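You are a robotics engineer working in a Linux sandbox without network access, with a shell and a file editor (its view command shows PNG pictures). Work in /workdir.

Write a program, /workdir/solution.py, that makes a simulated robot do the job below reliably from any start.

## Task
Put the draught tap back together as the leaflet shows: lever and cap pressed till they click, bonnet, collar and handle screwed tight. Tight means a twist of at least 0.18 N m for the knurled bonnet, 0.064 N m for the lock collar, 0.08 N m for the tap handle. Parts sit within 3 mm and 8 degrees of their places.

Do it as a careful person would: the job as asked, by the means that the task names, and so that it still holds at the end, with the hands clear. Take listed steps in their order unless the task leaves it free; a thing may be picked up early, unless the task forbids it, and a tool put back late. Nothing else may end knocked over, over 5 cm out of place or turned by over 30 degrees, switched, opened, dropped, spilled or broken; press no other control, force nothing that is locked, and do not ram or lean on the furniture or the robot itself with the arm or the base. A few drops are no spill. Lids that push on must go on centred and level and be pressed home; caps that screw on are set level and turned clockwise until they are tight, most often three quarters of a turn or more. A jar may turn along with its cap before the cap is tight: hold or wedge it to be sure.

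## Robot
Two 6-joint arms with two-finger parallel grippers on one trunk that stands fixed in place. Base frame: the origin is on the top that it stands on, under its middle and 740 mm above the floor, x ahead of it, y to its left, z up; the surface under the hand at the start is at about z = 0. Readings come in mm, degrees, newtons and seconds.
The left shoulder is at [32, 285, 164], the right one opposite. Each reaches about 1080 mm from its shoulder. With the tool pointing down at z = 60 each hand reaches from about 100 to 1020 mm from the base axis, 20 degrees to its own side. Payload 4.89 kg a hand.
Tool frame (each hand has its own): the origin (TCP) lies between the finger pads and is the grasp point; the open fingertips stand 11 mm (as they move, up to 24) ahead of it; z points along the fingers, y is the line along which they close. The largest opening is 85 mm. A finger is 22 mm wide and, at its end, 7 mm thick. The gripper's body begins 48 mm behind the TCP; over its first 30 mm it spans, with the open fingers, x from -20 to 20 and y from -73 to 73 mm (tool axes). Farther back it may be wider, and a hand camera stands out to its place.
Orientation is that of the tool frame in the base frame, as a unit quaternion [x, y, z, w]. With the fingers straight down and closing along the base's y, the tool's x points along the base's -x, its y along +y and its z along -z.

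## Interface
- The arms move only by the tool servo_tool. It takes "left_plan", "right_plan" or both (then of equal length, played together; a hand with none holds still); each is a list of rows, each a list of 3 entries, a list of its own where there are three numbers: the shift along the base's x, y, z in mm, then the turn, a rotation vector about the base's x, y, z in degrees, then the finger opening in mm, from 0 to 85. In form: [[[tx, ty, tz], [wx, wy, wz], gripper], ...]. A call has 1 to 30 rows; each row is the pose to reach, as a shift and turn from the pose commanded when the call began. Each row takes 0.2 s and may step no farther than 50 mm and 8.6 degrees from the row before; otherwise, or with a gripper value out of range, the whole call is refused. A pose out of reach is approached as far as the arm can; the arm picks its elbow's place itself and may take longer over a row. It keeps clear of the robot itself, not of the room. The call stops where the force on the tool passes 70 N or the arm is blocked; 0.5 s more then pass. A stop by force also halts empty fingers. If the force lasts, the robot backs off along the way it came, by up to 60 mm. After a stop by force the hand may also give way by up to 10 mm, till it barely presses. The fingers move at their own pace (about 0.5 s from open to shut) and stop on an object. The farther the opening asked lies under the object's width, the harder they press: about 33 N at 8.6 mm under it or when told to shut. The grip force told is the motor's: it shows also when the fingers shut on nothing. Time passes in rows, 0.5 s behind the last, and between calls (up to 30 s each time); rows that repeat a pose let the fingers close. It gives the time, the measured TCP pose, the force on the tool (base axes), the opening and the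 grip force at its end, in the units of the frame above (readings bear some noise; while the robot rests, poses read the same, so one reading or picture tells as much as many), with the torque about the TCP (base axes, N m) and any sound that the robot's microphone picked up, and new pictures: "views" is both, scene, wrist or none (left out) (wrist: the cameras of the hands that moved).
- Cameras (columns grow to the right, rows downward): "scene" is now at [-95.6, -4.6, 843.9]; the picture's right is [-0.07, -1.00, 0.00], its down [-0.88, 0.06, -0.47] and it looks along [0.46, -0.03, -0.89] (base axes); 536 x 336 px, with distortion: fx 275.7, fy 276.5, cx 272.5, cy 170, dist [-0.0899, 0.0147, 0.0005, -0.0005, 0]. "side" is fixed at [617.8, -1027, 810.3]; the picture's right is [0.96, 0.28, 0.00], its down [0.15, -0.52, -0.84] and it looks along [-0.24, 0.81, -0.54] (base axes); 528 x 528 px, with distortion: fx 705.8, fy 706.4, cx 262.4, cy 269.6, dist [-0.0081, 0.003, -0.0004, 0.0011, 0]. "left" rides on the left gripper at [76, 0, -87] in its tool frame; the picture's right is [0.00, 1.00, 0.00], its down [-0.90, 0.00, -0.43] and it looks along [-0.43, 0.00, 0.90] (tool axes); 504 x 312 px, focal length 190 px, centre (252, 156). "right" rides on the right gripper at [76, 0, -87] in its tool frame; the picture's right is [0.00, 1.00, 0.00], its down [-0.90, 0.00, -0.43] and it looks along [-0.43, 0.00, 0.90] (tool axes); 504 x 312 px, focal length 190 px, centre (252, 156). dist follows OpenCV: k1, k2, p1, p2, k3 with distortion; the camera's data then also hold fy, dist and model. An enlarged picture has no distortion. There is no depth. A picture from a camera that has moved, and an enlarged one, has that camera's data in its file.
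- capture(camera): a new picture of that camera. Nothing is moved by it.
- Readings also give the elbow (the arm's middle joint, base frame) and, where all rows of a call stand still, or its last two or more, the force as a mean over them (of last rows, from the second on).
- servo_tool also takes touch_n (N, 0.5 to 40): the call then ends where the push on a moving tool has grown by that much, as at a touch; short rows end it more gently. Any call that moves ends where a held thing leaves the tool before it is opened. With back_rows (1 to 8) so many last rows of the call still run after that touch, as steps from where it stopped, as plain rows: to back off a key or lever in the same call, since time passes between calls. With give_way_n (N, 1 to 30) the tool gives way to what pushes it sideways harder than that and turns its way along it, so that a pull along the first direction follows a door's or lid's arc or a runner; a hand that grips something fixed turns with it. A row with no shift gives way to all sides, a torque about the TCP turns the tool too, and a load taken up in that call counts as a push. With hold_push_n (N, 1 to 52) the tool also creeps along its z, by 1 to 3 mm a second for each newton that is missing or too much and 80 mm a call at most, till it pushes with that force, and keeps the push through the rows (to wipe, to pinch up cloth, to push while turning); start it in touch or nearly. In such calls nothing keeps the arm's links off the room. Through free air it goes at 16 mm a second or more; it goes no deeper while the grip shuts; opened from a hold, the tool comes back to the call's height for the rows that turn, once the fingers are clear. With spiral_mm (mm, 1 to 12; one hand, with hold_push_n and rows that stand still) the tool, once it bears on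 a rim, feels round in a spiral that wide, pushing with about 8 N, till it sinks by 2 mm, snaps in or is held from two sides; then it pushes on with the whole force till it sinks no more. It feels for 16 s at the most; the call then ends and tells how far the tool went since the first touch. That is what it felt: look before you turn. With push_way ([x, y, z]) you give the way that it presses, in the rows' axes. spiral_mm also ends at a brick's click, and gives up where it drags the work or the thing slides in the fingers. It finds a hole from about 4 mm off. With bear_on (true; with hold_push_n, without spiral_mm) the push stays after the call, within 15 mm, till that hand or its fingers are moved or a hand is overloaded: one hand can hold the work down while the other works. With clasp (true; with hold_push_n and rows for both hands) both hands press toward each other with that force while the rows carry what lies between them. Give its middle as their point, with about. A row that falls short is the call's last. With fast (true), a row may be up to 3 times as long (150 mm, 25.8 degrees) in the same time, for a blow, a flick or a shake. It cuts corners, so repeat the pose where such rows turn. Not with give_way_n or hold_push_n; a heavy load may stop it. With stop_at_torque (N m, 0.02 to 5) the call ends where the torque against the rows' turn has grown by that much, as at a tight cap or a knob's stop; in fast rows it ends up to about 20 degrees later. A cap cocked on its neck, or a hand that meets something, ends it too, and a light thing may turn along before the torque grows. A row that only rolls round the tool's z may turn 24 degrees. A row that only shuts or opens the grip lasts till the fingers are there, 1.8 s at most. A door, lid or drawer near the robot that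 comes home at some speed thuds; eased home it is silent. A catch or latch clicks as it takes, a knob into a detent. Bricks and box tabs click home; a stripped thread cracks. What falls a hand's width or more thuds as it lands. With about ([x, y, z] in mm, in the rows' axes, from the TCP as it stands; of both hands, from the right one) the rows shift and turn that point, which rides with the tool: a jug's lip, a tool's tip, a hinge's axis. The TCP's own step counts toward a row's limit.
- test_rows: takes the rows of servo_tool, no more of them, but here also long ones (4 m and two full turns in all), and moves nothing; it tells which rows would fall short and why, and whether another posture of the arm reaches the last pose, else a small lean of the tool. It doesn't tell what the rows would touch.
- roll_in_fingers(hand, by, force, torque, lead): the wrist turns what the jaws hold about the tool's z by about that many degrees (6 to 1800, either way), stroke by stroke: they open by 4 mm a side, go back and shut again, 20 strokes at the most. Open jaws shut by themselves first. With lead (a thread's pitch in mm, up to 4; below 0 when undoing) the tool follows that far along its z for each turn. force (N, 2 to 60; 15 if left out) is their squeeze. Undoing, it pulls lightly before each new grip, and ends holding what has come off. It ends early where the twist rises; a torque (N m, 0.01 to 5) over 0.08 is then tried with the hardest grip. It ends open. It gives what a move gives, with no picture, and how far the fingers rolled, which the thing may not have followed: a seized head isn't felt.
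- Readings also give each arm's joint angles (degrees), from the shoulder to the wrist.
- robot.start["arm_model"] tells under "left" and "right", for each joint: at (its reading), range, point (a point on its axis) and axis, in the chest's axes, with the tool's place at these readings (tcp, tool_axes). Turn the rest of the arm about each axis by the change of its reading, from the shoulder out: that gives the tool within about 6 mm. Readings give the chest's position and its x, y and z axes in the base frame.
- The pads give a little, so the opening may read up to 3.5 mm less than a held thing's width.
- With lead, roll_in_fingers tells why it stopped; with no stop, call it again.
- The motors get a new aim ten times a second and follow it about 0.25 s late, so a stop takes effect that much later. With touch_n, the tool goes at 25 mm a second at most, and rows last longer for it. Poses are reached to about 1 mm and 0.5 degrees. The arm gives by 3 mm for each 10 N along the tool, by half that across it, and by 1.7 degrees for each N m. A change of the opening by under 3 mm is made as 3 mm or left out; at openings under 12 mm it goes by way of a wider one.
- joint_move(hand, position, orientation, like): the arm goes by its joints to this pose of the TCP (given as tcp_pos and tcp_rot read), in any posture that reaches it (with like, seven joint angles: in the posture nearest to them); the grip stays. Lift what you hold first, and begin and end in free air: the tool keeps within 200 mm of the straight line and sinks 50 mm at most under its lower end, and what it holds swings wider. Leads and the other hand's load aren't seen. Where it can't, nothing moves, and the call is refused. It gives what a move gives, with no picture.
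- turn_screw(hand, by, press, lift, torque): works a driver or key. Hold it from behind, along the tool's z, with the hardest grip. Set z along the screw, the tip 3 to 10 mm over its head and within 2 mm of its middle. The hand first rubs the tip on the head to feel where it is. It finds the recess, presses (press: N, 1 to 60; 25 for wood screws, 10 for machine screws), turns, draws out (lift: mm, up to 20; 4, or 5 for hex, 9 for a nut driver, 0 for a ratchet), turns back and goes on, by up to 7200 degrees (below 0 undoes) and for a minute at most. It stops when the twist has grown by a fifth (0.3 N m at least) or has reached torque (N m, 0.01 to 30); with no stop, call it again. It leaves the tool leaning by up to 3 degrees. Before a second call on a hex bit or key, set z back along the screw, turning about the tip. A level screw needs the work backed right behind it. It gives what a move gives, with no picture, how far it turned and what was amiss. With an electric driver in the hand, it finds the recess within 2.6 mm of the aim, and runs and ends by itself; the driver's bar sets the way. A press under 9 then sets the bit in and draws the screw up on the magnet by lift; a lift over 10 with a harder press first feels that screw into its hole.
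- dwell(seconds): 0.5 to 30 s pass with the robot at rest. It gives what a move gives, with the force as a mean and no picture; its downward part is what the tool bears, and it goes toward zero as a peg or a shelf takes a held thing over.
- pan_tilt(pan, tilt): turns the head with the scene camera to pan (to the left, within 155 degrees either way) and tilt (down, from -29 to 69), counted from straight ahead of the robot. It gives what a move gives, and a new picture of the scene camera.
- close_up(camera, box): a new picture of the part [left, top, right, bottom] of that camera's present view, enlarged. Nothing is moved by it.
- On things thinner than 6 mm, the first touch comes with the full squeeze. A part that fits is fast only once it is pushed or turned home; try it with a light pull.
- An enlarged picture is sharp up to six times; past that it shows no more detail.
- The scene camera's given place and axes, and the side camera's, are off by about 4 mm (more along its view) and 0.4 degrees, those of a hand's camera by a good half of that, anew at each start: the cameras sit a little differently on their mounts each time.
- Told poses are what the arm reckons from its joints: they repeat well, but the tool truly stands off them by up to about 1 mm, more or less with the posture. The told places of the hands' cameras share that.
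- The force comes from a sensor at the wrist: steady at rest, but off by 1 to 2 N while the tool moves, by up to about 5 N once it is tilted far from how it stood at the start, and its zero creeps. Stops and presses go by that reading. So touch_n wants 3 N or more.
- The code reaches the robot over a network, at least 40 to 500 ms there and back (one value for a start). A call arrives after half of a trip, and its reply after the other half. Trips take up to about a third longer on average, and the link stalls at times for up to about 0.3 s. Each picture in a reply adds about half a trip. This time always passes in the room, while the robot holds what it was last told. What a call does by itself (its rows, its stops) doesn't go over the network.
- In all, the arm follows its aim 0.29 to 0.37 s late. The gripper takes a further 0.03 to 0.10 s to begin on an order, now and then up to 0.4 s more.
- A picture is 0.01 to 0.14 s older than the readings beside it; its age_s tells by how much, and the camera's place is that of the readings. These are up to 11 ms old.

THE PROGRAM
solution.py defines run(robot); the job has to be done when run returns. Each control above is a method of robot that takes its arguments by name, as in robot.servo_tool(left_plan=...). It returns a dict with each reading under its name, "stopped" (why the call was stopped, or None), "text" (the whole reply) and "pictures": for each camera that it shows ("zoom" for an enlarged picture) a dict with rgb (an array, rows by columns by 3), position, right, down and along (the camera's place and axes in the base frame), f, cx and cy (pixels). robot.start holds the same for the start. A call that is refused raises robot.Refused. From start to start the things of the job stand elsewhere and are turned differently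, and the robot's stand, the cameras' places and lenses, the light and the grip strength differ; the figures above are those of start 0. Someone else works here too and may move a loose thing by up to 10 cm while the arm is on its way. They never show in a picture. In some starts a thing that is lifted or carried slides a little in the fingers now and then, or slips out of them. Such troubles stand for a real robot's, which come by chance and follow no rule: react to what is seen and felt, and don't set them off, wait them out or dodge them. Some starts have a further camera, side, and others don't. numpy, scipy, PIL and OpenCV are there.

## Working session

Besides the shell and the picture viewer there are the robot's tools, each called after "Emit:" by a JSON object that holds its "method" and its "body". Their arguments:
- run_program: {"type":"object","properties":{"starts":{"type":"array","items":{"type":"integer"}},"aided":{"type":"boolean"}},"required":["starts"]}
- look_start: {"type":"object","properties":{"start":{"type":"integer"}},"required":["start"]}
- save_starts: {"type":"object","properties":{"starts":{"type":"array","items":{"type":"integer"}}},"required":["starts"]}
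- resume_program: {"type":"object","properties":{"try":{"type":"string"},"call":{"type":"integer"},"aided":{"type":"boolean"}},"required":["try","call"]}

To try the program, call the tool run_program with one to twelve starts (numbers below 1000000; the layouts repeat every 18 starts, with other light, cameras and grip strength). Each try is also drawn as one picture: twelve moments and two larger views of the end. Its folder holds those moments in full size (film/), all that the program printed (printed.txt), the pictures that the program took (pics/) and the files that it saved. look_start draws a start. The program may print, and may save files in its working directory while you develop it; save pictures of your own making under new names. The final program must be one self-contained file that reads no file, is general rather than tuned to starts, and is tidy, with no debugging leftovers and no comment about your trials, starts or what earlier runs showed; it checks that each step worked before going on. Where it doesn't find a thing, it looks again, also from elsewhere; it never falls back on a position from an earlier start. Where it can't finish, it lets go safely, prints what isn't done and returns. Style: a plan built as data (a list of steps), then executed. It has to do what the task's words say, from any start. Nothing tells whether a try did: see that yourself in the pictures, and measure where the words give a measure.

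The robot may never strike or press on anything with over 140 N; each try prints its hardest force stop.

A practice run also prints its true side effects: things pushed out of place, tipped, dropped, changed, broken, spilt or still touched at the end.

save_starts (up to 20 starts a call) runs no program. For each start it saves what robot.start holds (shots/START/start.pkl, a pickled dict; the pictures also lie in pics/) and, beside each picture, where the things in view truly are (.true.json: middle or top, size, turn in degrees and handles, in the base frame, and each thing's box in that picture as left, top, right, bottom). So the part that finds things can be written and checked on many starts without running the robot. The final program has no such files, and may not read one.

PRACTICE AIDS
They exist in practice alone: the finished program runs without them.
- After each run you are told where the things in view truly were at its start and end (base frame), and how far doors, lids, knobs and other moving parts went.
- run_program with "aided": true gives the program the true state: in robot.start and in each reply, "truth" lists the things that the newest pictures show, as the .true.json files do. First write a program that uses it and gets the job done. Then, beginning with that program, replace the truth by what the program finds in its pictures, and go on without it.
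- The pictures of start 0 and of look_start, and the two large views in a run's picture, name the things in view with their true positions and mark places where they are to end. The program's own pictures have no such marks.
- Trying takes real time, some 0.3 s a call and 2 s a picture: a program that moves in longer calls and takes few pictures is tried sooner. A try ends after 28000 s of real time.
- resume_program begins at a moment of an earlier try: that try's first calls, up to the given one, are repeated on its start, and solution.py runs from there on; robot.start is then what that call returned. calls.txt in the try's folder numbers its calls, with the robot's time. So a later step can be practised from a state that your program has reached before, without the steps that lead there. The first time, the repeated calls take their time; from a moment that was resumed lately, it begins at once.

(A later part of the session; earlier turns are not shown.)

```bash
cd /workdir && cat src/e_hand.py && cat src/c_map.py && cat src/z_dev.py && cat build.sh lg.sh && ./build.sh dev
```

```text
# ---------------------------------------------------------------- the hands

class Mishap(Exception):
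    """A step did not come off."""


class Miss(Mishap):
    """A hand did not get to a place, or did not get the part there."""


class Slip(Mishap):
    """The held part has left the fingers."""


class DeadEnd(Mishap):
    """Trying again would not help."""


def aim(yaw, pitch=0.):
    """The tool pointing down; a pitch over 0 leans it so that its camera rises."""
    return turn(z=yaw) @ turn(y=pitch) @ np.diag([-1., 1., -1.])


def fingertip(opening):
    """How far the fingertips stand ahead of the TCP."""
    return np.interp(opening, [17, 30, 40, 50, 60, 85], [24, 23.2, 22.3, 20.9, 18.7, 10.6])


def hand_balls(opening):
    """Balls (x, y, z, radius) that stand for the hand in its own frame, with more to spare farther back."""
    y, tip = opening / 2, fingertip(min(opening, 40))
    finger = [(x, y + 3.5, tip - z, 3.5) for x in (-7.5, 0, 7.5) for z in (3.5, 9, 16, 24, 32)]
    finger += [(x, y + 7, tip - z, 6.5) for x in (-3, 3) for z in (12, 20, 28)]
    finger += [(x, y + out, tip - z, r) for x in (-6, 6) for out, z, r in ((9, 48, 14), (21, 53, 14), (27, 72, 16))]
    finger += [(0, 52, -70, 23), (0, 22, -72, 25)]
    body = [(0, 0, -125, 46), (0, 0, -165, 48), (0, 0, -200, 55), (-42, 0, -99, 26), (80, 0, -98, 28)]
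    return np.array([(x, side * y, z, r) for x, y, z, r in finger for side in (1, -1)] + body, float)


class Hand:
    """One arm with its gripper and camera; pos and rot are the pose that it was last sent to."""
    FLANGE, KNUCKLE, OFFSET, UPPER, FORE = 242, 100, 134, 425, 392

    def __init__(self, robot, name, room):
        self.robot, self.name, self.room, self.reply = robot, name, room, robot.start
        self.side = 1 if name == 'left' else -1
        self.shoulder = np.add(robot.start['arm_model'][name]['point'][0], robot.start['chest position'])
        self.pos, self.rot = self.start = self.measured()
        self.lens = robot.start['pictures'][name]
        self.camera = (self.lens['position'] - self.pos) @ self.rot
        self.opening, self.mount, self.neck = min(self.read('width'), 85), np.zeros(6), None
        self.part = self.held = None
        self.heard, self.back, self.care = '', [], {}
        self.parked = self.shoulder * [1, 1, 0] + [390, -20 * self.side, 400]
        links, _ = self.links(self.parked[None], aim(0)[None])
        self.other_arm = [(a * [1, -1, 1], b * [1, -1, 1], radius + 25) for a, b, radius in links]

    @property
    def gap(self):
        """How far apart the fingers are."""
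        return self.part.span(self.held.axis) if self.part else self.opening

    @property
    def load(self):
        """Balls that stand for what the hand holds."""
        return self.part.balls(self.held) if self.part else None

    def read(self, what):
        return np.array(self.reply[f'{self.name}_{what}'], float)

    def measured(self):
        return self.read('tcp_pos'), Rot.from_quat(self.read('tcp_rot')).as_matrix()

    def heading(self, pos, rot):
        """The bearing of the arm's plane."""
        r = pos - self.FLANGE * rot[..., 2] - self.shoulder
        aside = np.arcsin(self.OFFSET / np.maximum(np.hypot(r[..., 0], r[..., 1]), self.OFFSET))
        return np.degrees(np.arctan2(r[..., 1], r[..., 0]) + self.side * aside)

    def yaw(self, pos, rot):
        """The tool's yaw, counted the way round that the wrist can turn."""
        heading = self.heading(pos, rot)
        return heading + (bearing(rot[:, 1]) - 90 - heading + 180) % 360 - 180

    def links(self, pos, rot):
        """The arm's links (ends and radius) from foot to wrist at each pose, and whether it reaches that pose."""
        heading = np.radians(self.heading(pos, rot))
        out = np.c_[np.cos(heading), np.sin(heading), 0 * heading]
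        left, shoulder = np.cross(UP, out), np.broadcast_to(self.shoulder, out.shape)
        link, aside = np.cross(rot[..., 2], left), self.side * self.OFFSET * left
        wrist = pos - self.FLANGE * rot[..., 2]
        knuckle = wrist - self.KNUCKLE * unit(link)
        cuff = knuckle + aside
        span, ahead = np.linalg.norm(cuff - shoulder, axis=1), unit(cuff - shoulder)
        along = (span ** 2 + self.UPPER ** 2 - self.FORE ** 2) / (2 * span)
        elbow = shoulder + ahead * along[:, None]
        elbow += np.cross(ahead, left) * np.sqrt(np.maximum(self.UPPER ** 2 - along ** 2, 0))[:, None]
        reached = (span > 140) & (span < self.UPPER + self.FORE - 20) & (((wrist - shoulder) * out).sum(1) > 60)
        reached &= (np.linalg.norm(link, axis=1) > .5) & ((rot[..., 0] * unit(link)).sum(1) < np.cos(np.radians(12)))
        return [(shoulder * [1, 1, 0], shoulder, 95), (shoulder, shoulder - aside, 90),
                (shoulder - aside, elbow - aside, 69), (elbow, cuff, 45), (cuff, knuckle, 50),
                (knuckle, wrist, 50)], reached

    def clearance(self, poses, opening, solids, load=None):
        """The free room round the arm, the hand and its load at each pose; far below 0 where it is out of reach."""
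        pos, rot = (np.array(a) for a in zip(*poses))
        links, reached = self.links(pos, rot)
        own = hand_balls(opening)
        arm = np.stack([a + t * (b - a) for a, b, _ in links[3:] for t in (.5, .75, 1)], 1)
        balls = np.concatenate([pos[:, None] + own[:, :3] @ rot.transpose(0, 2, 1), arm], 1)
        radii = np.r_[own[:, 3], [60, 60, 72], [72] * 6]
        room = (balls[..., 2] - radii)[:, radii > 7].min(1) + 6
        for some, near in ((np.s_[-18:], self.other_arm), (np.s_[-6:], links[:3]), (np.s_[-18:-9], links[:4])):
            for a, b, radius in near:
                ray, step = balls[:, some] - a[:, None], (b - a)[:, None]
                t = np.clip((ray * step).sum(2) / (step * step).sum(2), 0, 1)
                apart = np.linalg.norm(ray - t[..., None] * step, axis=2) - radii[some]
                room = np.minimum(room, apart.min(1) - radius)
        if load is not None:
            balls = np.concatenate([balls, pos[:, None] + load[:, :3] @ rot.transpose(0, 2, 1)], 1)
            radii = np.r_[radii, load[:, 3]]
        for solid in solids:
            room = np.minimum(room, (solid.distance(balls) - radii).min(1))
        return np.where(reached, room, -99)

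    def shafts(self, goals, opening, solids, load):
        """For each goal (pos, rot, short), the least free room on the way down to pos + short and on to pos."""
        marks = (0, 0), (.35, 0), (.7, 0), (1, 0), (1, 15), (1, 38), (1, 70), (1, 110)
        poses = [(pos + share * short + UP * up, rot) for pos, rot, short in goals for share, up in marks]
        return self.clearance(poses, opening, solids, load).reshape(len(goals), -1).min(1)

    def rows(self, poses):
        """Poses as a plan of shifts and turns from the present one."""
        rows, last = [], np.zeros(3)
        for pos, rot in poses:
            w = Rot.from_matrix(rot @ self.rot.T).as_rotvec(degrees=True)
            last = min((w + more * unit(w) for more in (0, -360, 360)), key=lambda v: np.linalg.norm(v - last))
            rows.append([(pos - self.pos).tolist(), last.tolist(), float(self.opening)])
        return {f'{self.name}_plan': rows}

    def play(self, poses, **how):
        """Moves through poses, one to a row; tells whether the move was stopped."""
        try:
            self.reply = self.robot.servo_tool(**self.rows(poses), **how)
        except self.robot.Refused as refusal:
            raise Mishap(f'a move was refused ({refusal})')
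        self.pos, self.rot = poses[-1]
        self.heard += ''.join(line for line in self.reply['text'].splitlines() if line.startswith('heard'))
        stopped = bool(self.reply['stopped']) or 'out of reach' in self.reply['text']
        if stopped or 'hold_push_n' in how:
            self.pos, self.rot = self.measured()
        if self.part and self.read('width') < self.gap / 2:
            self.part = self.held = None
            raise Slip('it slipped out of the fingers')
        return stopped

    def steps(self, poses, stride):
        """The way through poses in rows that are short enough."""
        rows = []
        for (p0, r0), (p1, r1) in zip([(self.pos, self.rot), *poses], poses):
            w = Rot.from_matrix(r1 @ r0.T).as_rotvec(degrees=True)
            n = int(max(np.linalg.norm(p1 - p0) / stride, np.linalg.norm(w) / 8.2)) + 1
            rows += [(p0 + (p1 - p0) * t, turn(*w * t) @ r0) for t in np.arange(1, n + 1) / n]
        return rows

    def go(self, poses, stride=45, **how):
        """Follows a way and lets the arm settle at its end; tells whether it was stopped."""
        rows = self.steps(poses, stride)
        rows += rows[-1:]
        chunks = np.array_split(np.arange(len(rows)), (len(rows) + 19) // 20)
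        return any(self.play([rows[i] for i in chunk], **how) for chunk in chunks)

    def shift(self, by, stride=45, **how):
        return self.go([(self.pos + by, self.rot)], stride, **how)

    def fingers(self, opening):
        self.opening = opening
        self.play([(self.pos, self.rot)])

    def arc(self, pos, rot, height):
        """Poses from over the tool to over a goal, swinging round the arm's base at one height."""
        ends, foot = [(self.pos, self.rot), (pos, rot)], self.shoulder * [1, 1, 0]
        polar = np.array([(np.hypot(*(p - foot)[:2]), bearing(p - foot), self.yaw(p, r)) for p, r in ends])
        first, last = (turn(z=-yaw) @ r for (_, r), yaw in zip(ends, polar[:, 2]))
        lean = Rot.from_matrix(last @ first.T).as_rotvec(degrees=True)
        length, angle = np.hypot(*(pos - self.pos)[:2]), abs(polar[1, 2] - polar[0, 2]) + np.linalg.norm(lean)
        n = int(max(length / 38, angle / 8)) + 1
        poses = []
        for t in np.linspace(0, 1, n + 1):
            far, swing, yaw = polar[0] + t * (polar[1] - polar[0])
            poses.append((foot + turn(z=swing) @ [far, 0, height], turn(z=yaw) @ turn(*lean * t) @ first))
        return poses

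    def route(self, pos, rot, then=()):
        """The lowest clear way to a pose, straight up, across and straight down; None if there is none."""
        solids, refusals = self.room.solids(), 0
        for height in np.arange(max(self.pos[2], pos[2]), 460, 25):
            arc = self.arc(pos, rot, height)
            room = self.clearance(arc, self.gap, solids, self.load)
            if room.min() > max(3, min(14, room[0] - 2, room[-1] - 2)):
                check = [*arc[:-1:len(arc) // 12 + 1], arc[-1], (pos, rot), *then]
                if 'fall short' not in self.robot.test_rows(**self.rows(check))['text']:
                    return [*arc, (pos, rot)]
                refusals += 1
                if refusals == 2:
                    return None
        return None

    def follow(self, route):
        """Follows a route: slowly and by touch where its way down is narrow, or if the last one was blocked."""
        self.back, end = route[-2::-1] or route, route[-1:]
        narrow = self.shafts([(*route[-1], 0)], self.gap, self.room.fixture(*FIXTURES), self.load)[0] < 8
        stopped = narrow and self.go(self.back[::-1], **self.care)
        for poses in (end if narrow else route, end):
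            if stopped or self.go(poses, **({'touch_n': 8} if narrow else self.care)):
                break
            off = self.read('tcp_pos') - self.pos
            if np.linalg.norm(off) < 1.5:
                self.pos, self.care = self.pos + .3 * off, {}
                return
            self.pos, self.rot = self.measured()
        self.care = {'touch_n': 15}
        self.room.bumps.append(Solid(end[0][0] * [1, 1, 0], (0, 0, 20), 40))
        raise Miss(f'the {self.name} arm was held up on its way')

    def park(self):
        """Moves the hand out of the way; where it is hemmed in, it first goes back the way it came."""
        goal = self.parked, aim(0)
        if np.linalg.norm(self.pos - self.parked) > 20:
            route = self.route(*goal)
            if not route and self.back:
                self.follow(self.back)
            self.follow(route or self.route(*goal) or [*self.arc(*goal, 420), goal])

    def look(self, point, half):
        """An enlarged picture of what is within half of a point."""
        whole = View(self.lens, self.mount)
        point = self.start[0] + self.start[1] @ ((point - self.pos) @ self.rot)
        right, down = whole.axes[:, 0], unit(np.cross(point - whole.eye, whole.axes[:, 0]))
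        uv = whole.project(point + half * np.array([right, -right, down, -down]))
        size = np.array(whole.rgb.shape[1::-1])
        span = size * np.clip((np.ptp(uv, axis=0) / size).max(), 1 / 6, 1)
        corner = np.clip((uv.min(0) + uv.max(0) - span) / 2, 0, size - span)
        box = [int(v) for v in np.round([*corner, *corner + span])]
        return View(self.robot.close_up(camera=self.name, box=box)['pictures']['zoom'], self.mount)


# ---------------------------------------------------------------- mapping the table

def tints(pixels, ground):
    """Which pixels have which tint, given the colour of the table."""
    r, g, b = np.moveaxis(pixels + np.float32(4), -1, 0)
    light, grey = (r + g + b) / (np.sum(ground) + 12), np.maximum(r, b) < 1.4 * np.minimum(r, b)
    yellow = np.where(light > 1.4, np.minimum(r, g) > 1.25 * b, (r > 1.7 * b) & (g > 1.4 * b) & (r > g))
    return {'blue': (b > 1.7 * r) & (b > 1.25 * g), 'yellow': yellow, 'red': r > 1.8 * g,
            'white': grey & ~yellow & (light > 1.1), 'black': grey & (light < .65)}


@dataclass
class Blob:
    """Something small that stands out from the table."""
    spot: np.ndarray
    yaw: float
    length: float
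    width: float
    cut: bool
    tints: dict

    def at(self, point):
        """Whether it lies at a point."""
        return np.hypot(*(point - self.spot)[:2]) < 10 + min(self.length, 50) / 2

    def solid(self):
        if self.spot[2] > 40:
            return Solid(self.spot * [1, 1, 0] + 53 * UP, (0, 0, 53), 14)
        return Solid(self.spot, ((self.length - self.width) / 2, 0, 9), self.width / 2, turn(z=self.yaw))

    def likeness(self, part):
        """How much it looks like a part, by tint and size; cut says that some of it may be hidden."""
        t = self.tints
        chrome = 1 - t['blue'] - t['yellow'] - t['red'] - 5 * max(0, t['white'] - .55, t['black'] - .6)
        off = (np.array([self.length, self.width]) - part.looks) / (.3 * np.array(part.looks) + 3)
        off = np.maximum(off, 0) if self.cut else off
        return t.get(part.tint, chrome) / (1 + off @ off) * (.5 if self.cut and self.length < .7 * part.looks[0] else 1)


class Map:
    """Views from one eye, laid flat on the table with one cell for each mm."""
    CORNER, SIZE = np.array([-120., -620.]), (880, 1240)

    def __init__(self, views):
        self.view = views[0]
        cells = np.dstack([*np.indices(self.SIZE) + self.CORNER[:, None, None], np.zeros(self.SIZE)])
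        self.rgb, self.seen = np.zeros((*self.SIZE, 3), np.uint8), np.zeros(self.SIZE, bool)
        for view in views:
            seen = view.sees(cells)
            self.rgb[seen] = view.sample(cells)[seen]
            self.seen |= seen
        r, g, b = np.log(cv2.GaussianBlur(self.rgb.astype(np.float32), (0, 0), 1.2) + 12).transpose(2, 0, 1)
        green, warm = g - (r + b) / 2, r - b
        table = self.seen & (green > .07)
        off = np.hypot((green - np.median(green[table])) / .12, (warm - np.median(warm[table])) / .4)
        self.foreign, self.ground = np.clip(2.5 * off - 1, 0, 1) * self.seen, np.median(self.rgb[table], axis=0)
        self.far = np.percentile(np.nonzero(table)[0], 99.5) + self.CORNER[0]

    def cells(self, points):
        return self.view.onto(points, 0 * UP)[..., :2] - self.CORNER

    def bare(self, point):
        """Whether the bare table shows all round a point."""
        row, col = np.maximum(self.cells(point).astype(int), 12)
        box = np.s_[row - 12:row + 12, col - 12:col + 12]
        return self.seen[box].sum() == 24 * 24 and self.foreign[box].mean() < .05

    def cover(self, solids, shape=SIZE, offset=0, scale=1):
        """The cells that solids hide from the eye."""
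        mask = np.zeros(shape, np.uint8)
        for solid in solids:
            corners = solid.corners()
            corners[:, 2] = np.minimum(corners[:, 2], self.view.eye[2] - 60)
            hull = cv2.convexHull(((self.cells(corners) + offset)[:, ::-1] * 4 / scale).astype(np.int32))
            cv2.fillConvexPoly(mask, hull, 1, shift=2)
        return mask

    def parting(self, model, yaws, reach, taken, origin, near, scale):
        """The score, yaw and place, near an origin, at which a model's outline best parts a thing from the table."""
        foreign = np.where(self.seen, self.foreign, .5).astype(np.float32)
        foreign = cv2.resize(foreign, None, fx=1 / scale, fy=1 / scale, interpolation=cv2.INTER_AREA)
        spots = np.dstack(np.indices(foreign.shape)) * scale + self.CORNER + (scale - 1) / 2
        allowed = np.linalg.norm(spots - origin[:2], axis=2) < near
        allowed &= self.cover(taken, foreign.shape, scale=scale) == 0
        n, band, tries = np.array(reach) // scale, np.ones((7, 7), np.uint8), []
        for yaw in yaws:
            solids = [solid.placed(origin, yaw) for solid in model]
            mask = self.cover(solids, tuple(2 * n + 1), n * scale - self.cells(origin), scale)
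            inner, outer = mask - cv2.erode(mask, band), cv2.dilate(mask, band) - mask
            kernel = (inner / inner.sum() - outer / outer.sum()).astype(np.float32)
            score = cv2.filter2D(foreign, -1, kernel, borderType=cv2.BORDER_REPLICATE) * allowed
            tries.append((score.max(), yaw, np.r_[spots[np.unravel_index(score.argmax(), score.shape)], 0]))
        return max(tries, key=lambda one: one[0])

    def find(self, model, yaws, reach, taken):
        """The place and yaw of a model: the best of three rough guesses, each looked into closely."""
        middle, guessed, fits = np.r_[self.CORNER + np.array(self.SIZE) / 2, 0], [], []
        for _ in range(3):
            _, yaw, place = self.parting(model, yaws, reach, taken + guessed, middle, np.inf, 4)
            guessed.append(Solid(place, (0, 0, 1), 70))
            fits.append(self.parting(model, yaw + np.arange(-10, 11), reach, taken, place, 25, 2))
        score, yaw, place = max(fits, key=lambda one: one[0])
        return (place, yaw) if score > .5 else None

    def blobs(self, printed, plain):
        """The small things in view: none on the printed solids, and only coloured ones on the plain solids."""
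        grow = np.ones((11, 11), np.uint8)
        blind = cv2.dilate(self.cover(printed) | ~self.seen, grow) > 0
        covered = blind | (cv2.dilate(self.cover(plain), grow) > 0)
        colours = tints(self.rgb, self.ground)
        coloured = (colours['blue'] | colours['yellow'] | colours['red']) & ~blind
        mask = ((self.foreign > .85) & ~covered | coloured).astype(np.uint8)
        mask = cv2.morphologyEx(mask, cv2.MORPH_CLOSE, grow[:3, :3])
        _, labels, stats, middles = cv2.connectedComponentsWithStats(mask)
        found = []
        for i, (col, row, w, h, area) in enumerate(stats):
            box = np.s_[max(0, row - 9):row + h + 9, max(0, col - 9):col + w + 9]
            own, table = labels[box] == i, (self.foreign[box] < .5) & self.seen[box]
            if i == 0 or not 50 < area < 5000 or not table.any():
                continue
            _, sides, angle = cv2.minAreaRect(np.argwhere(own).astype(np.float32))
            ground = np.median(self.rgb[box][table], axis=0)
            shares = {tint: pixels.mean() for tint, pixels in tints(self.rgb[box][own], ground).items()}
            spot = self.view.onto(np.r_[middles[i][::-1] + self.CORNER, 0], UP * (64 if shares['red'] > .5 else 9))
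            cut = cv2.dilate(covered[box].astype(np.uint8), grow[:3, :3])[own].any()
            if max(sides) < (200 if shares['red'] > .5 else 80):
                found.append(Blob(spot, angle + 90 * (sides[1] > sides[0]), max(sides), min(sides), cut, shares))
        return found




# ================= development only
import time as _time
np.set_printoptions(precision=2, suppress=True, linewidth=200)
_n = [0]; _S = {}
def _overlay(v, shape, pose, size=260):
    P, T = shape.edges(pose.base, pose.axis, v.eye, gap=1.2)
    uv = v.project(P); lo, hi = uv.min(0), uv.max(0); c = (lo + hi) / 2; half = (hi - lo).max() * .7; k = size / 2 / half
    A = np.array([[k, 0, size / 2 - k * (c[0] - .5)], [0, k, size / 2 - k * (c[1] - .5)]])
    im = cv2.warpAffine((255 * (v.rgb[:, :, ::-1] / 255.) ** .6).astype(np.uint8), A, (size, size), flags=cv2.INTER_CUBIC)
    for q in (uv - c) * k + size / 2: cv2.circle(im, (int(q[0] * 8), int(q[1] * 8)), 6, (0, 0, 255), -1, cv2.LINE_AA, 3)
    return im
def _save(tag, v, shape, pose):
    _n[0] += 1
    im = _overlay(v, shape, pose) if pose else cv2.resize(v.rgb[:, :, ::-1], (260, 161))
    cv2.putText(im, f'{pose.score:.2f}' if pose else 'none', (2, im.shape[0] - 5), 0, .5, (0, 255, 0), 1)
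    cv2.imwrite(f'o{_n[0]:02d}_{tag}.png', im)
def _p(pose, part=None):
    return f'mid {pose.at(part.middle if part else 0)} slant {slant(pose.axis):.1f} yaw {bearing(pose.axis):.0f} score {pose.score:.2f}' if pose else 'None'
import builtins as _b
def _log(*a):
    with open('log.txt', 'a') as f: _b.print(f"[{_S['calls']} t{_S['clock']:.0f}]", *a, file=f)
def print(s):
    _log('>>', s)
    if not s.startswith('Done') and 'takes a twist' not in s or 'clear' in s: _b.print(s[:110])
def _wrap(name, after):
    f = globals()[name]
    def g(*a):
        r = f(*a); after(r, *a); return r
    globals()[name] = g
def _a1(r, view, part, spot, reach): _log('pick_out', part.name, spot, reach, _p(r, part)); _save('pick', view, part.shape, r)
def _a2(r, first, second, part, pose, room): _log('pin_down', _p(r, part)); _save('pin', second, part.shape, r)
def _a3(r, view, part, pose, rot):
    _log('in_fingers shift', (r.at(part.middle) - pose.at(part.middle)) @ rot, 'lean %.1f' % (lean_in_hand(r.axis @ rot) - lean_in_hand(pose.axis @ rot)), 'score %.2f' % r.score); _save('hold', view, part.shape, r)
_wrap('pick_out', _a1); _wrap('pin_down', _a2); _wrap('in_fingers', _a3)
def _method(cls, name, after):
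    f = getattr(cls, name)
    def g(self, *a, **k):
        r = f(self, *a, **k); after(self, r, *a, **k); return r
    setattr(cls, name, g)
def _st(h): return f"F {h.read('ft_force')} Tz {h.read('ft_torque')[2]:.2f} w {h.read('width')} gf {h.read('finger_force')}"
_method(Job, 'measure_neck', lambda s, r, n: _log('neck', n, s.hand.neck, 'mount', s.hand.mount))
_method(Job, 'survey', lambda s, r, *a: _log('survey', {k: (v[0][:2], v[1]) for k, v in s.room.places.items()}, len(s.room.blobs)))
_method(Job, 'scan', lambda s, r, spot: _log('scan', spot, len(s.room.blobs)))
_method(Job, 'take', lambda s, r, *a: _log('took', s.hand.name, 'yaw %.0f' % s.hand.yaw(s.hand.pos, s.hand.rot), 'lean %.0f' % lean_in_hand(s.hand.held.axis), s.hand.held.base, _st(s.hand)))
_method(Job, 'put_down', lambda s, r: _log('put down', s.hand.pos))
_method(Job, 'set_on', lambda s, r, p: _log('set on %.2f (rest %.1f)' % (s.height(), p.rest), 'off', (s.hand.held.out_of(*s.hand.measured()).base - s.hand.neck)[:2], _st(s.hand)))
def _sh(h, r, by, *a, **k):
    if k.get('touch_n', 0) >= 25 and not h.part: _log('  toppress', r, 'tip %.1f' % (h.measured()[0][2] - 24 - h.neck[2]), h.heard, _st(h))
    if k.get('touch_n') and h.part and h.neck is not None: _log('  push', k['touch_n'], r, 'h %.2f' % (h.held.out_of(*h.measured()).base[2] - h.neck[2]), h.heard, _st(h))
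_method(Hand, 'shift', _sh)
def _truth(part):
    for t in _S.get('truth') or []:
        if t['name'].endswith(part.name) or t['name'] == 'handle cap' and part is CAP: return np.array(t['centre'], float), t['tilt'], t['yaw']
def _ch(s, r):
    t = _truth(s.hand.part)
    if t: _log('   true-est', (t[0] - s.hand.held.out_of(*s.hand.measured()).at(s.hand.part.middle)) @ s.hand.rot, 'tilt', t[1])
_method(Job, 'check_hold', _ch)
_method(Job, 'twist', lambda s, r, a, st, **k: a > 12 and s.hand.part and _log('  twist %.0f' % r[0], r[1], 'h %.1f' % s.height(), _st(s.hand), '' if 'torque' in (s.hand.reply['stopped'] or 'torque') else s.hand.reply['stopped']))
_refine = refine
def refine(views, shape, *a):
    r = _refine(views, shape, *a); _S.setdefault('fits', []).append((views[-1], shape, r)); return r
_tw = Job.twist
def _tw2(s, a, st, **k):
    r = _tw(s, a, st, **k)
    if a == 12: _S.setdefault('tz', []).append(float(s.hand.read('ft_torque')[2]))
    return r
Job.twist = _tw2
_method(Job, 'tighten', lambda s, r, p: _log('  tighten', np.array(_S.pop('tz'))))
def _on(s, r, part, least):
    if part is SEAT: return _log('on_tap seat', r, _truth(part))
    v, sh, fit = max([f for f in _S['fits'] if f[0] is _S['fits'][-1][0]], key=lambda f: f[2].score)
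    _log('on_tap', r and round(r - part.home, 2), 'true', _truth(part), 'score %.2f' % fit.score, 'off', (fit.base - s.hand.neck)[:2], 'slant %.1f' % slant(fit.axis)); _save('tap', v, sh, fit)
_method(Job, 'on_tap', _on)
class _Spy:
    def __init__(s, robot): s.r = robot; s.start = robot.start; s.Refused = robot.Refused; _S.update(calls=0, clock=0)
    def __getattr__(s, name):
        def g(**k):
            r = getattr(s.r, name)(**k); _S['calls'] += 1; _S['truth'] = r.get('truth'); _S['clock'] = r.get('clock', _S['clock'])
            odd = [l for l in r['text'].splitlines() if any(w in l for w in ('heard', 'out of reach', 'fall short', 'left the', 'slip', 'spiral'))]
            if r.get('stopped') and 'touch_n' not in k and 'stop_at_torque' not in k: odd.append(r['stopped'])
            if odd: _log('   !', name, ' | '.join(odd)[:260])
            return r
        return g
_run = run
def run(robot):
    t = _time.time(); _run(_Spy(robot)); _log('real %.0f s, cpu %.0f s' % (_time.time() - t, _time.process_time()))
_goto0 = Job.go_to
def _goto1(s, options, but=None, *a, **k):
    r = _goto0(s, options, but, *a, **k)
    if r and but is not None: _log('   grip cost %.0f room %.1f' % (r.cost, r.hand.shafts([(r.pos, r.rot, r.short)], r.gap, s.room.solids(but), None)[0]))
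    return r
Job.go_to = _goto1
#!/bin/bash
cd /workdir
if [ "$1" = final ]; then cat src/[a-g]_*.py > solution.py; else cat src/[a-g]_*.py src/z_dev.py $2 > solution.py; fi
python -c "import ast;ast.parse(open('solution.py').read())" && wc -l solution.py
#!/bin/bash
d=$(ls -d runs/*start$1 | tail -1); cut -c1-${3:-150} $d/log.txt | grep -v ">> Done\|twist 320 False" | sed -n "${2:-1,200}p"
1592 solution.py
```

Emit:
{"method": "run_program", "body": {"starts": [273,274,279], "aided": true}}

```text
start 273: the program ran to its end; ended at 366 s after 250 calls; force stops 0; side effects: none; picture: runs/069_start273/film.png
truly, at the start (base frame, mm): ball seat middle [179.0, 209.0, 5.0], turned 141.0 degrees; bearing cup middle [188.0, -27.0, 5.0], turned -35.0 degrees; ball lever middle [264.0, 142.0, 6.0], turned -87.0 degrees; knurled bonnet middle [-30.0, 160.0, 9.0], turned 137.0 degrees; lock collar middle [324.0, 216.0, 5.0], turned -63.0 degrees; tap handle middle [214.0, -172.0, 58.0], turned -72.0 degrees; handle cap middle [49.0, -115.0, 10.0], turned -50.0 degrees; tap leaflet middle [524.0, 142.0, 133.0], turned -94.0 degrees; drying board middle [203.0, -139.0, 14.0], turned -72.0 degrees
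truly, at the end (base frame, mm): ball seat middle [379.0, 279.0, 9.0], turned -178.0 degrees; bearing cup middle [188.0, -27.0, 5.0], turned -35.0 degrees; ball lever middle [264.0, 142.0, 6.0], turned -87.0 degrees; knurled bonnet middle [-30.0, 160.0, 9.0], turned 137.0 degrees; lock collar middle [324.0, 216.0, 5.0], turned -63.0 degrees; tap handle middle [214.0, -172.0, 58.0], turned -72.0 degrees; handle cap middle [49.0, -115.0, 10.0], turned -50.0 degrees; tap leaflet middle [524.0, 142.0, 133.0], turned -94.0 degrees
Stopped: the ball seat cannot be found within reach. Not done: drop in the ball seat; press in the ball lever;

start 274: the program ran to its end; ended at 606 s after 344 calls; force stops 0; side effects: none; picture: runs/069_start274/film.png
truly, at the start (base frame, mm): ball seat middle [409.0, -15.0, 5.0], turned 137.0 degrees; bearing cup middle [451.0, -60.0, 5.0], turned 111.0 degrees; ball lever middle [419.0, 155.0, 6.0], turned 123.0 degrees; knurled bonnet middle [131.0, 135.0, 9.0], turned 56.0 degrees; lock collar middle [318.0, 186.0, 5.0], turned 80.0 degrees; tap handle middle [410.0, -197.0, 58.0], turned -100.0 degrees; handle cap middle [223.0, 62.0, 10.0], turned -129.0 degrees; tap leaflet middle [609.0, 48.0, 133.0], turned -80.0 degrees; drying board middle [415.0, -162.0, 14.0], turned -100.0 degrees
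truly, at the end (base frame, mm): ball seat middle [325.0, 20.0, 103.0], turned 136.0 degrees; bearing cup middle [325.0, 20.0, 119.0], turned 95.0 degrees; ball lever middle [325.0, 20.0, 122.0], turned 14.0 degrees; knurled bonnet middle [325.0, 20.0, 118.0], turned 176.0 degrees; lock collar middle [325.0, 20.0, 134.0], turned 69.0 degrees; tap handle middle [325.0, 20.0, 186.0], turned -46.0 degrees; handle cap middle [325.0, 20.0, 236.0], turned -126.0 degrees
Done: move the hands clear.

start 279: the program ran to its end; ended at 997 s after 519 calls; force stops 0; side effects: none; picture: runs/069_start279/film.png
truly, at the start (base frame, mm): ball seat middle [310.0, -151.0, 5.0], turned -109.0 degrees; bearing cup middle [180.0, -105.0, 5.0], turned 61.0 degrees; ball lever middle [293.0, -61.0, 12.0], turned -143.0 degrees; knurled bonnet middle [435.0, 139.0, 9.0], turned -13.0 degrees; lock collar middle [435.0, 70.0, 5.0], turned -21.0 degrees; tap handle middle [464.0, -246.0, 58.0], turned -60.0 degrees; handle cap middle [189.0, 67.0, 10.0], turned -48.0 degrees; tap leaflet middle [617.0, 118.0, 133.0], turned -94.0 degrees; drying board middle [446.0, -215.0, 14.0], turned -60.0 degrees
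truly, at the end (base frame, mm): ball seat middle [325.0, -30.0, 103.0], turned -111.0 degrees; bearing cup middle [325.0, -30.0, 119.0], turned 24.0 degrees; ball lever middle [325.0, -30.0, 122.0], turned -35.0 degrees; knurled bonnet middle [325.0, -30.0, 118.0], turned 140.0 degrees; lock collar middle [325.0, -30.0, 134.0], turned -90.0 degrees; tap handle middle [325.0, -30.0, 186.0], turned -5.0 degrees; handle cap middle [325.0, -30.0, 236.0], turned -48.0 degrees; drying board middle [446.0, -215.0, 14.0], turned -60.0 degrees
bonnet: the bonnet is no longer as it was seen; looking again
bonnet: the bonnet is no longer as it was seen; looking again
bonnet: the bonnet is no longer as it was seen; looking again
bonnet: the bonnet is no longer as it was seen; looking again
Done: move the hands clear.
```

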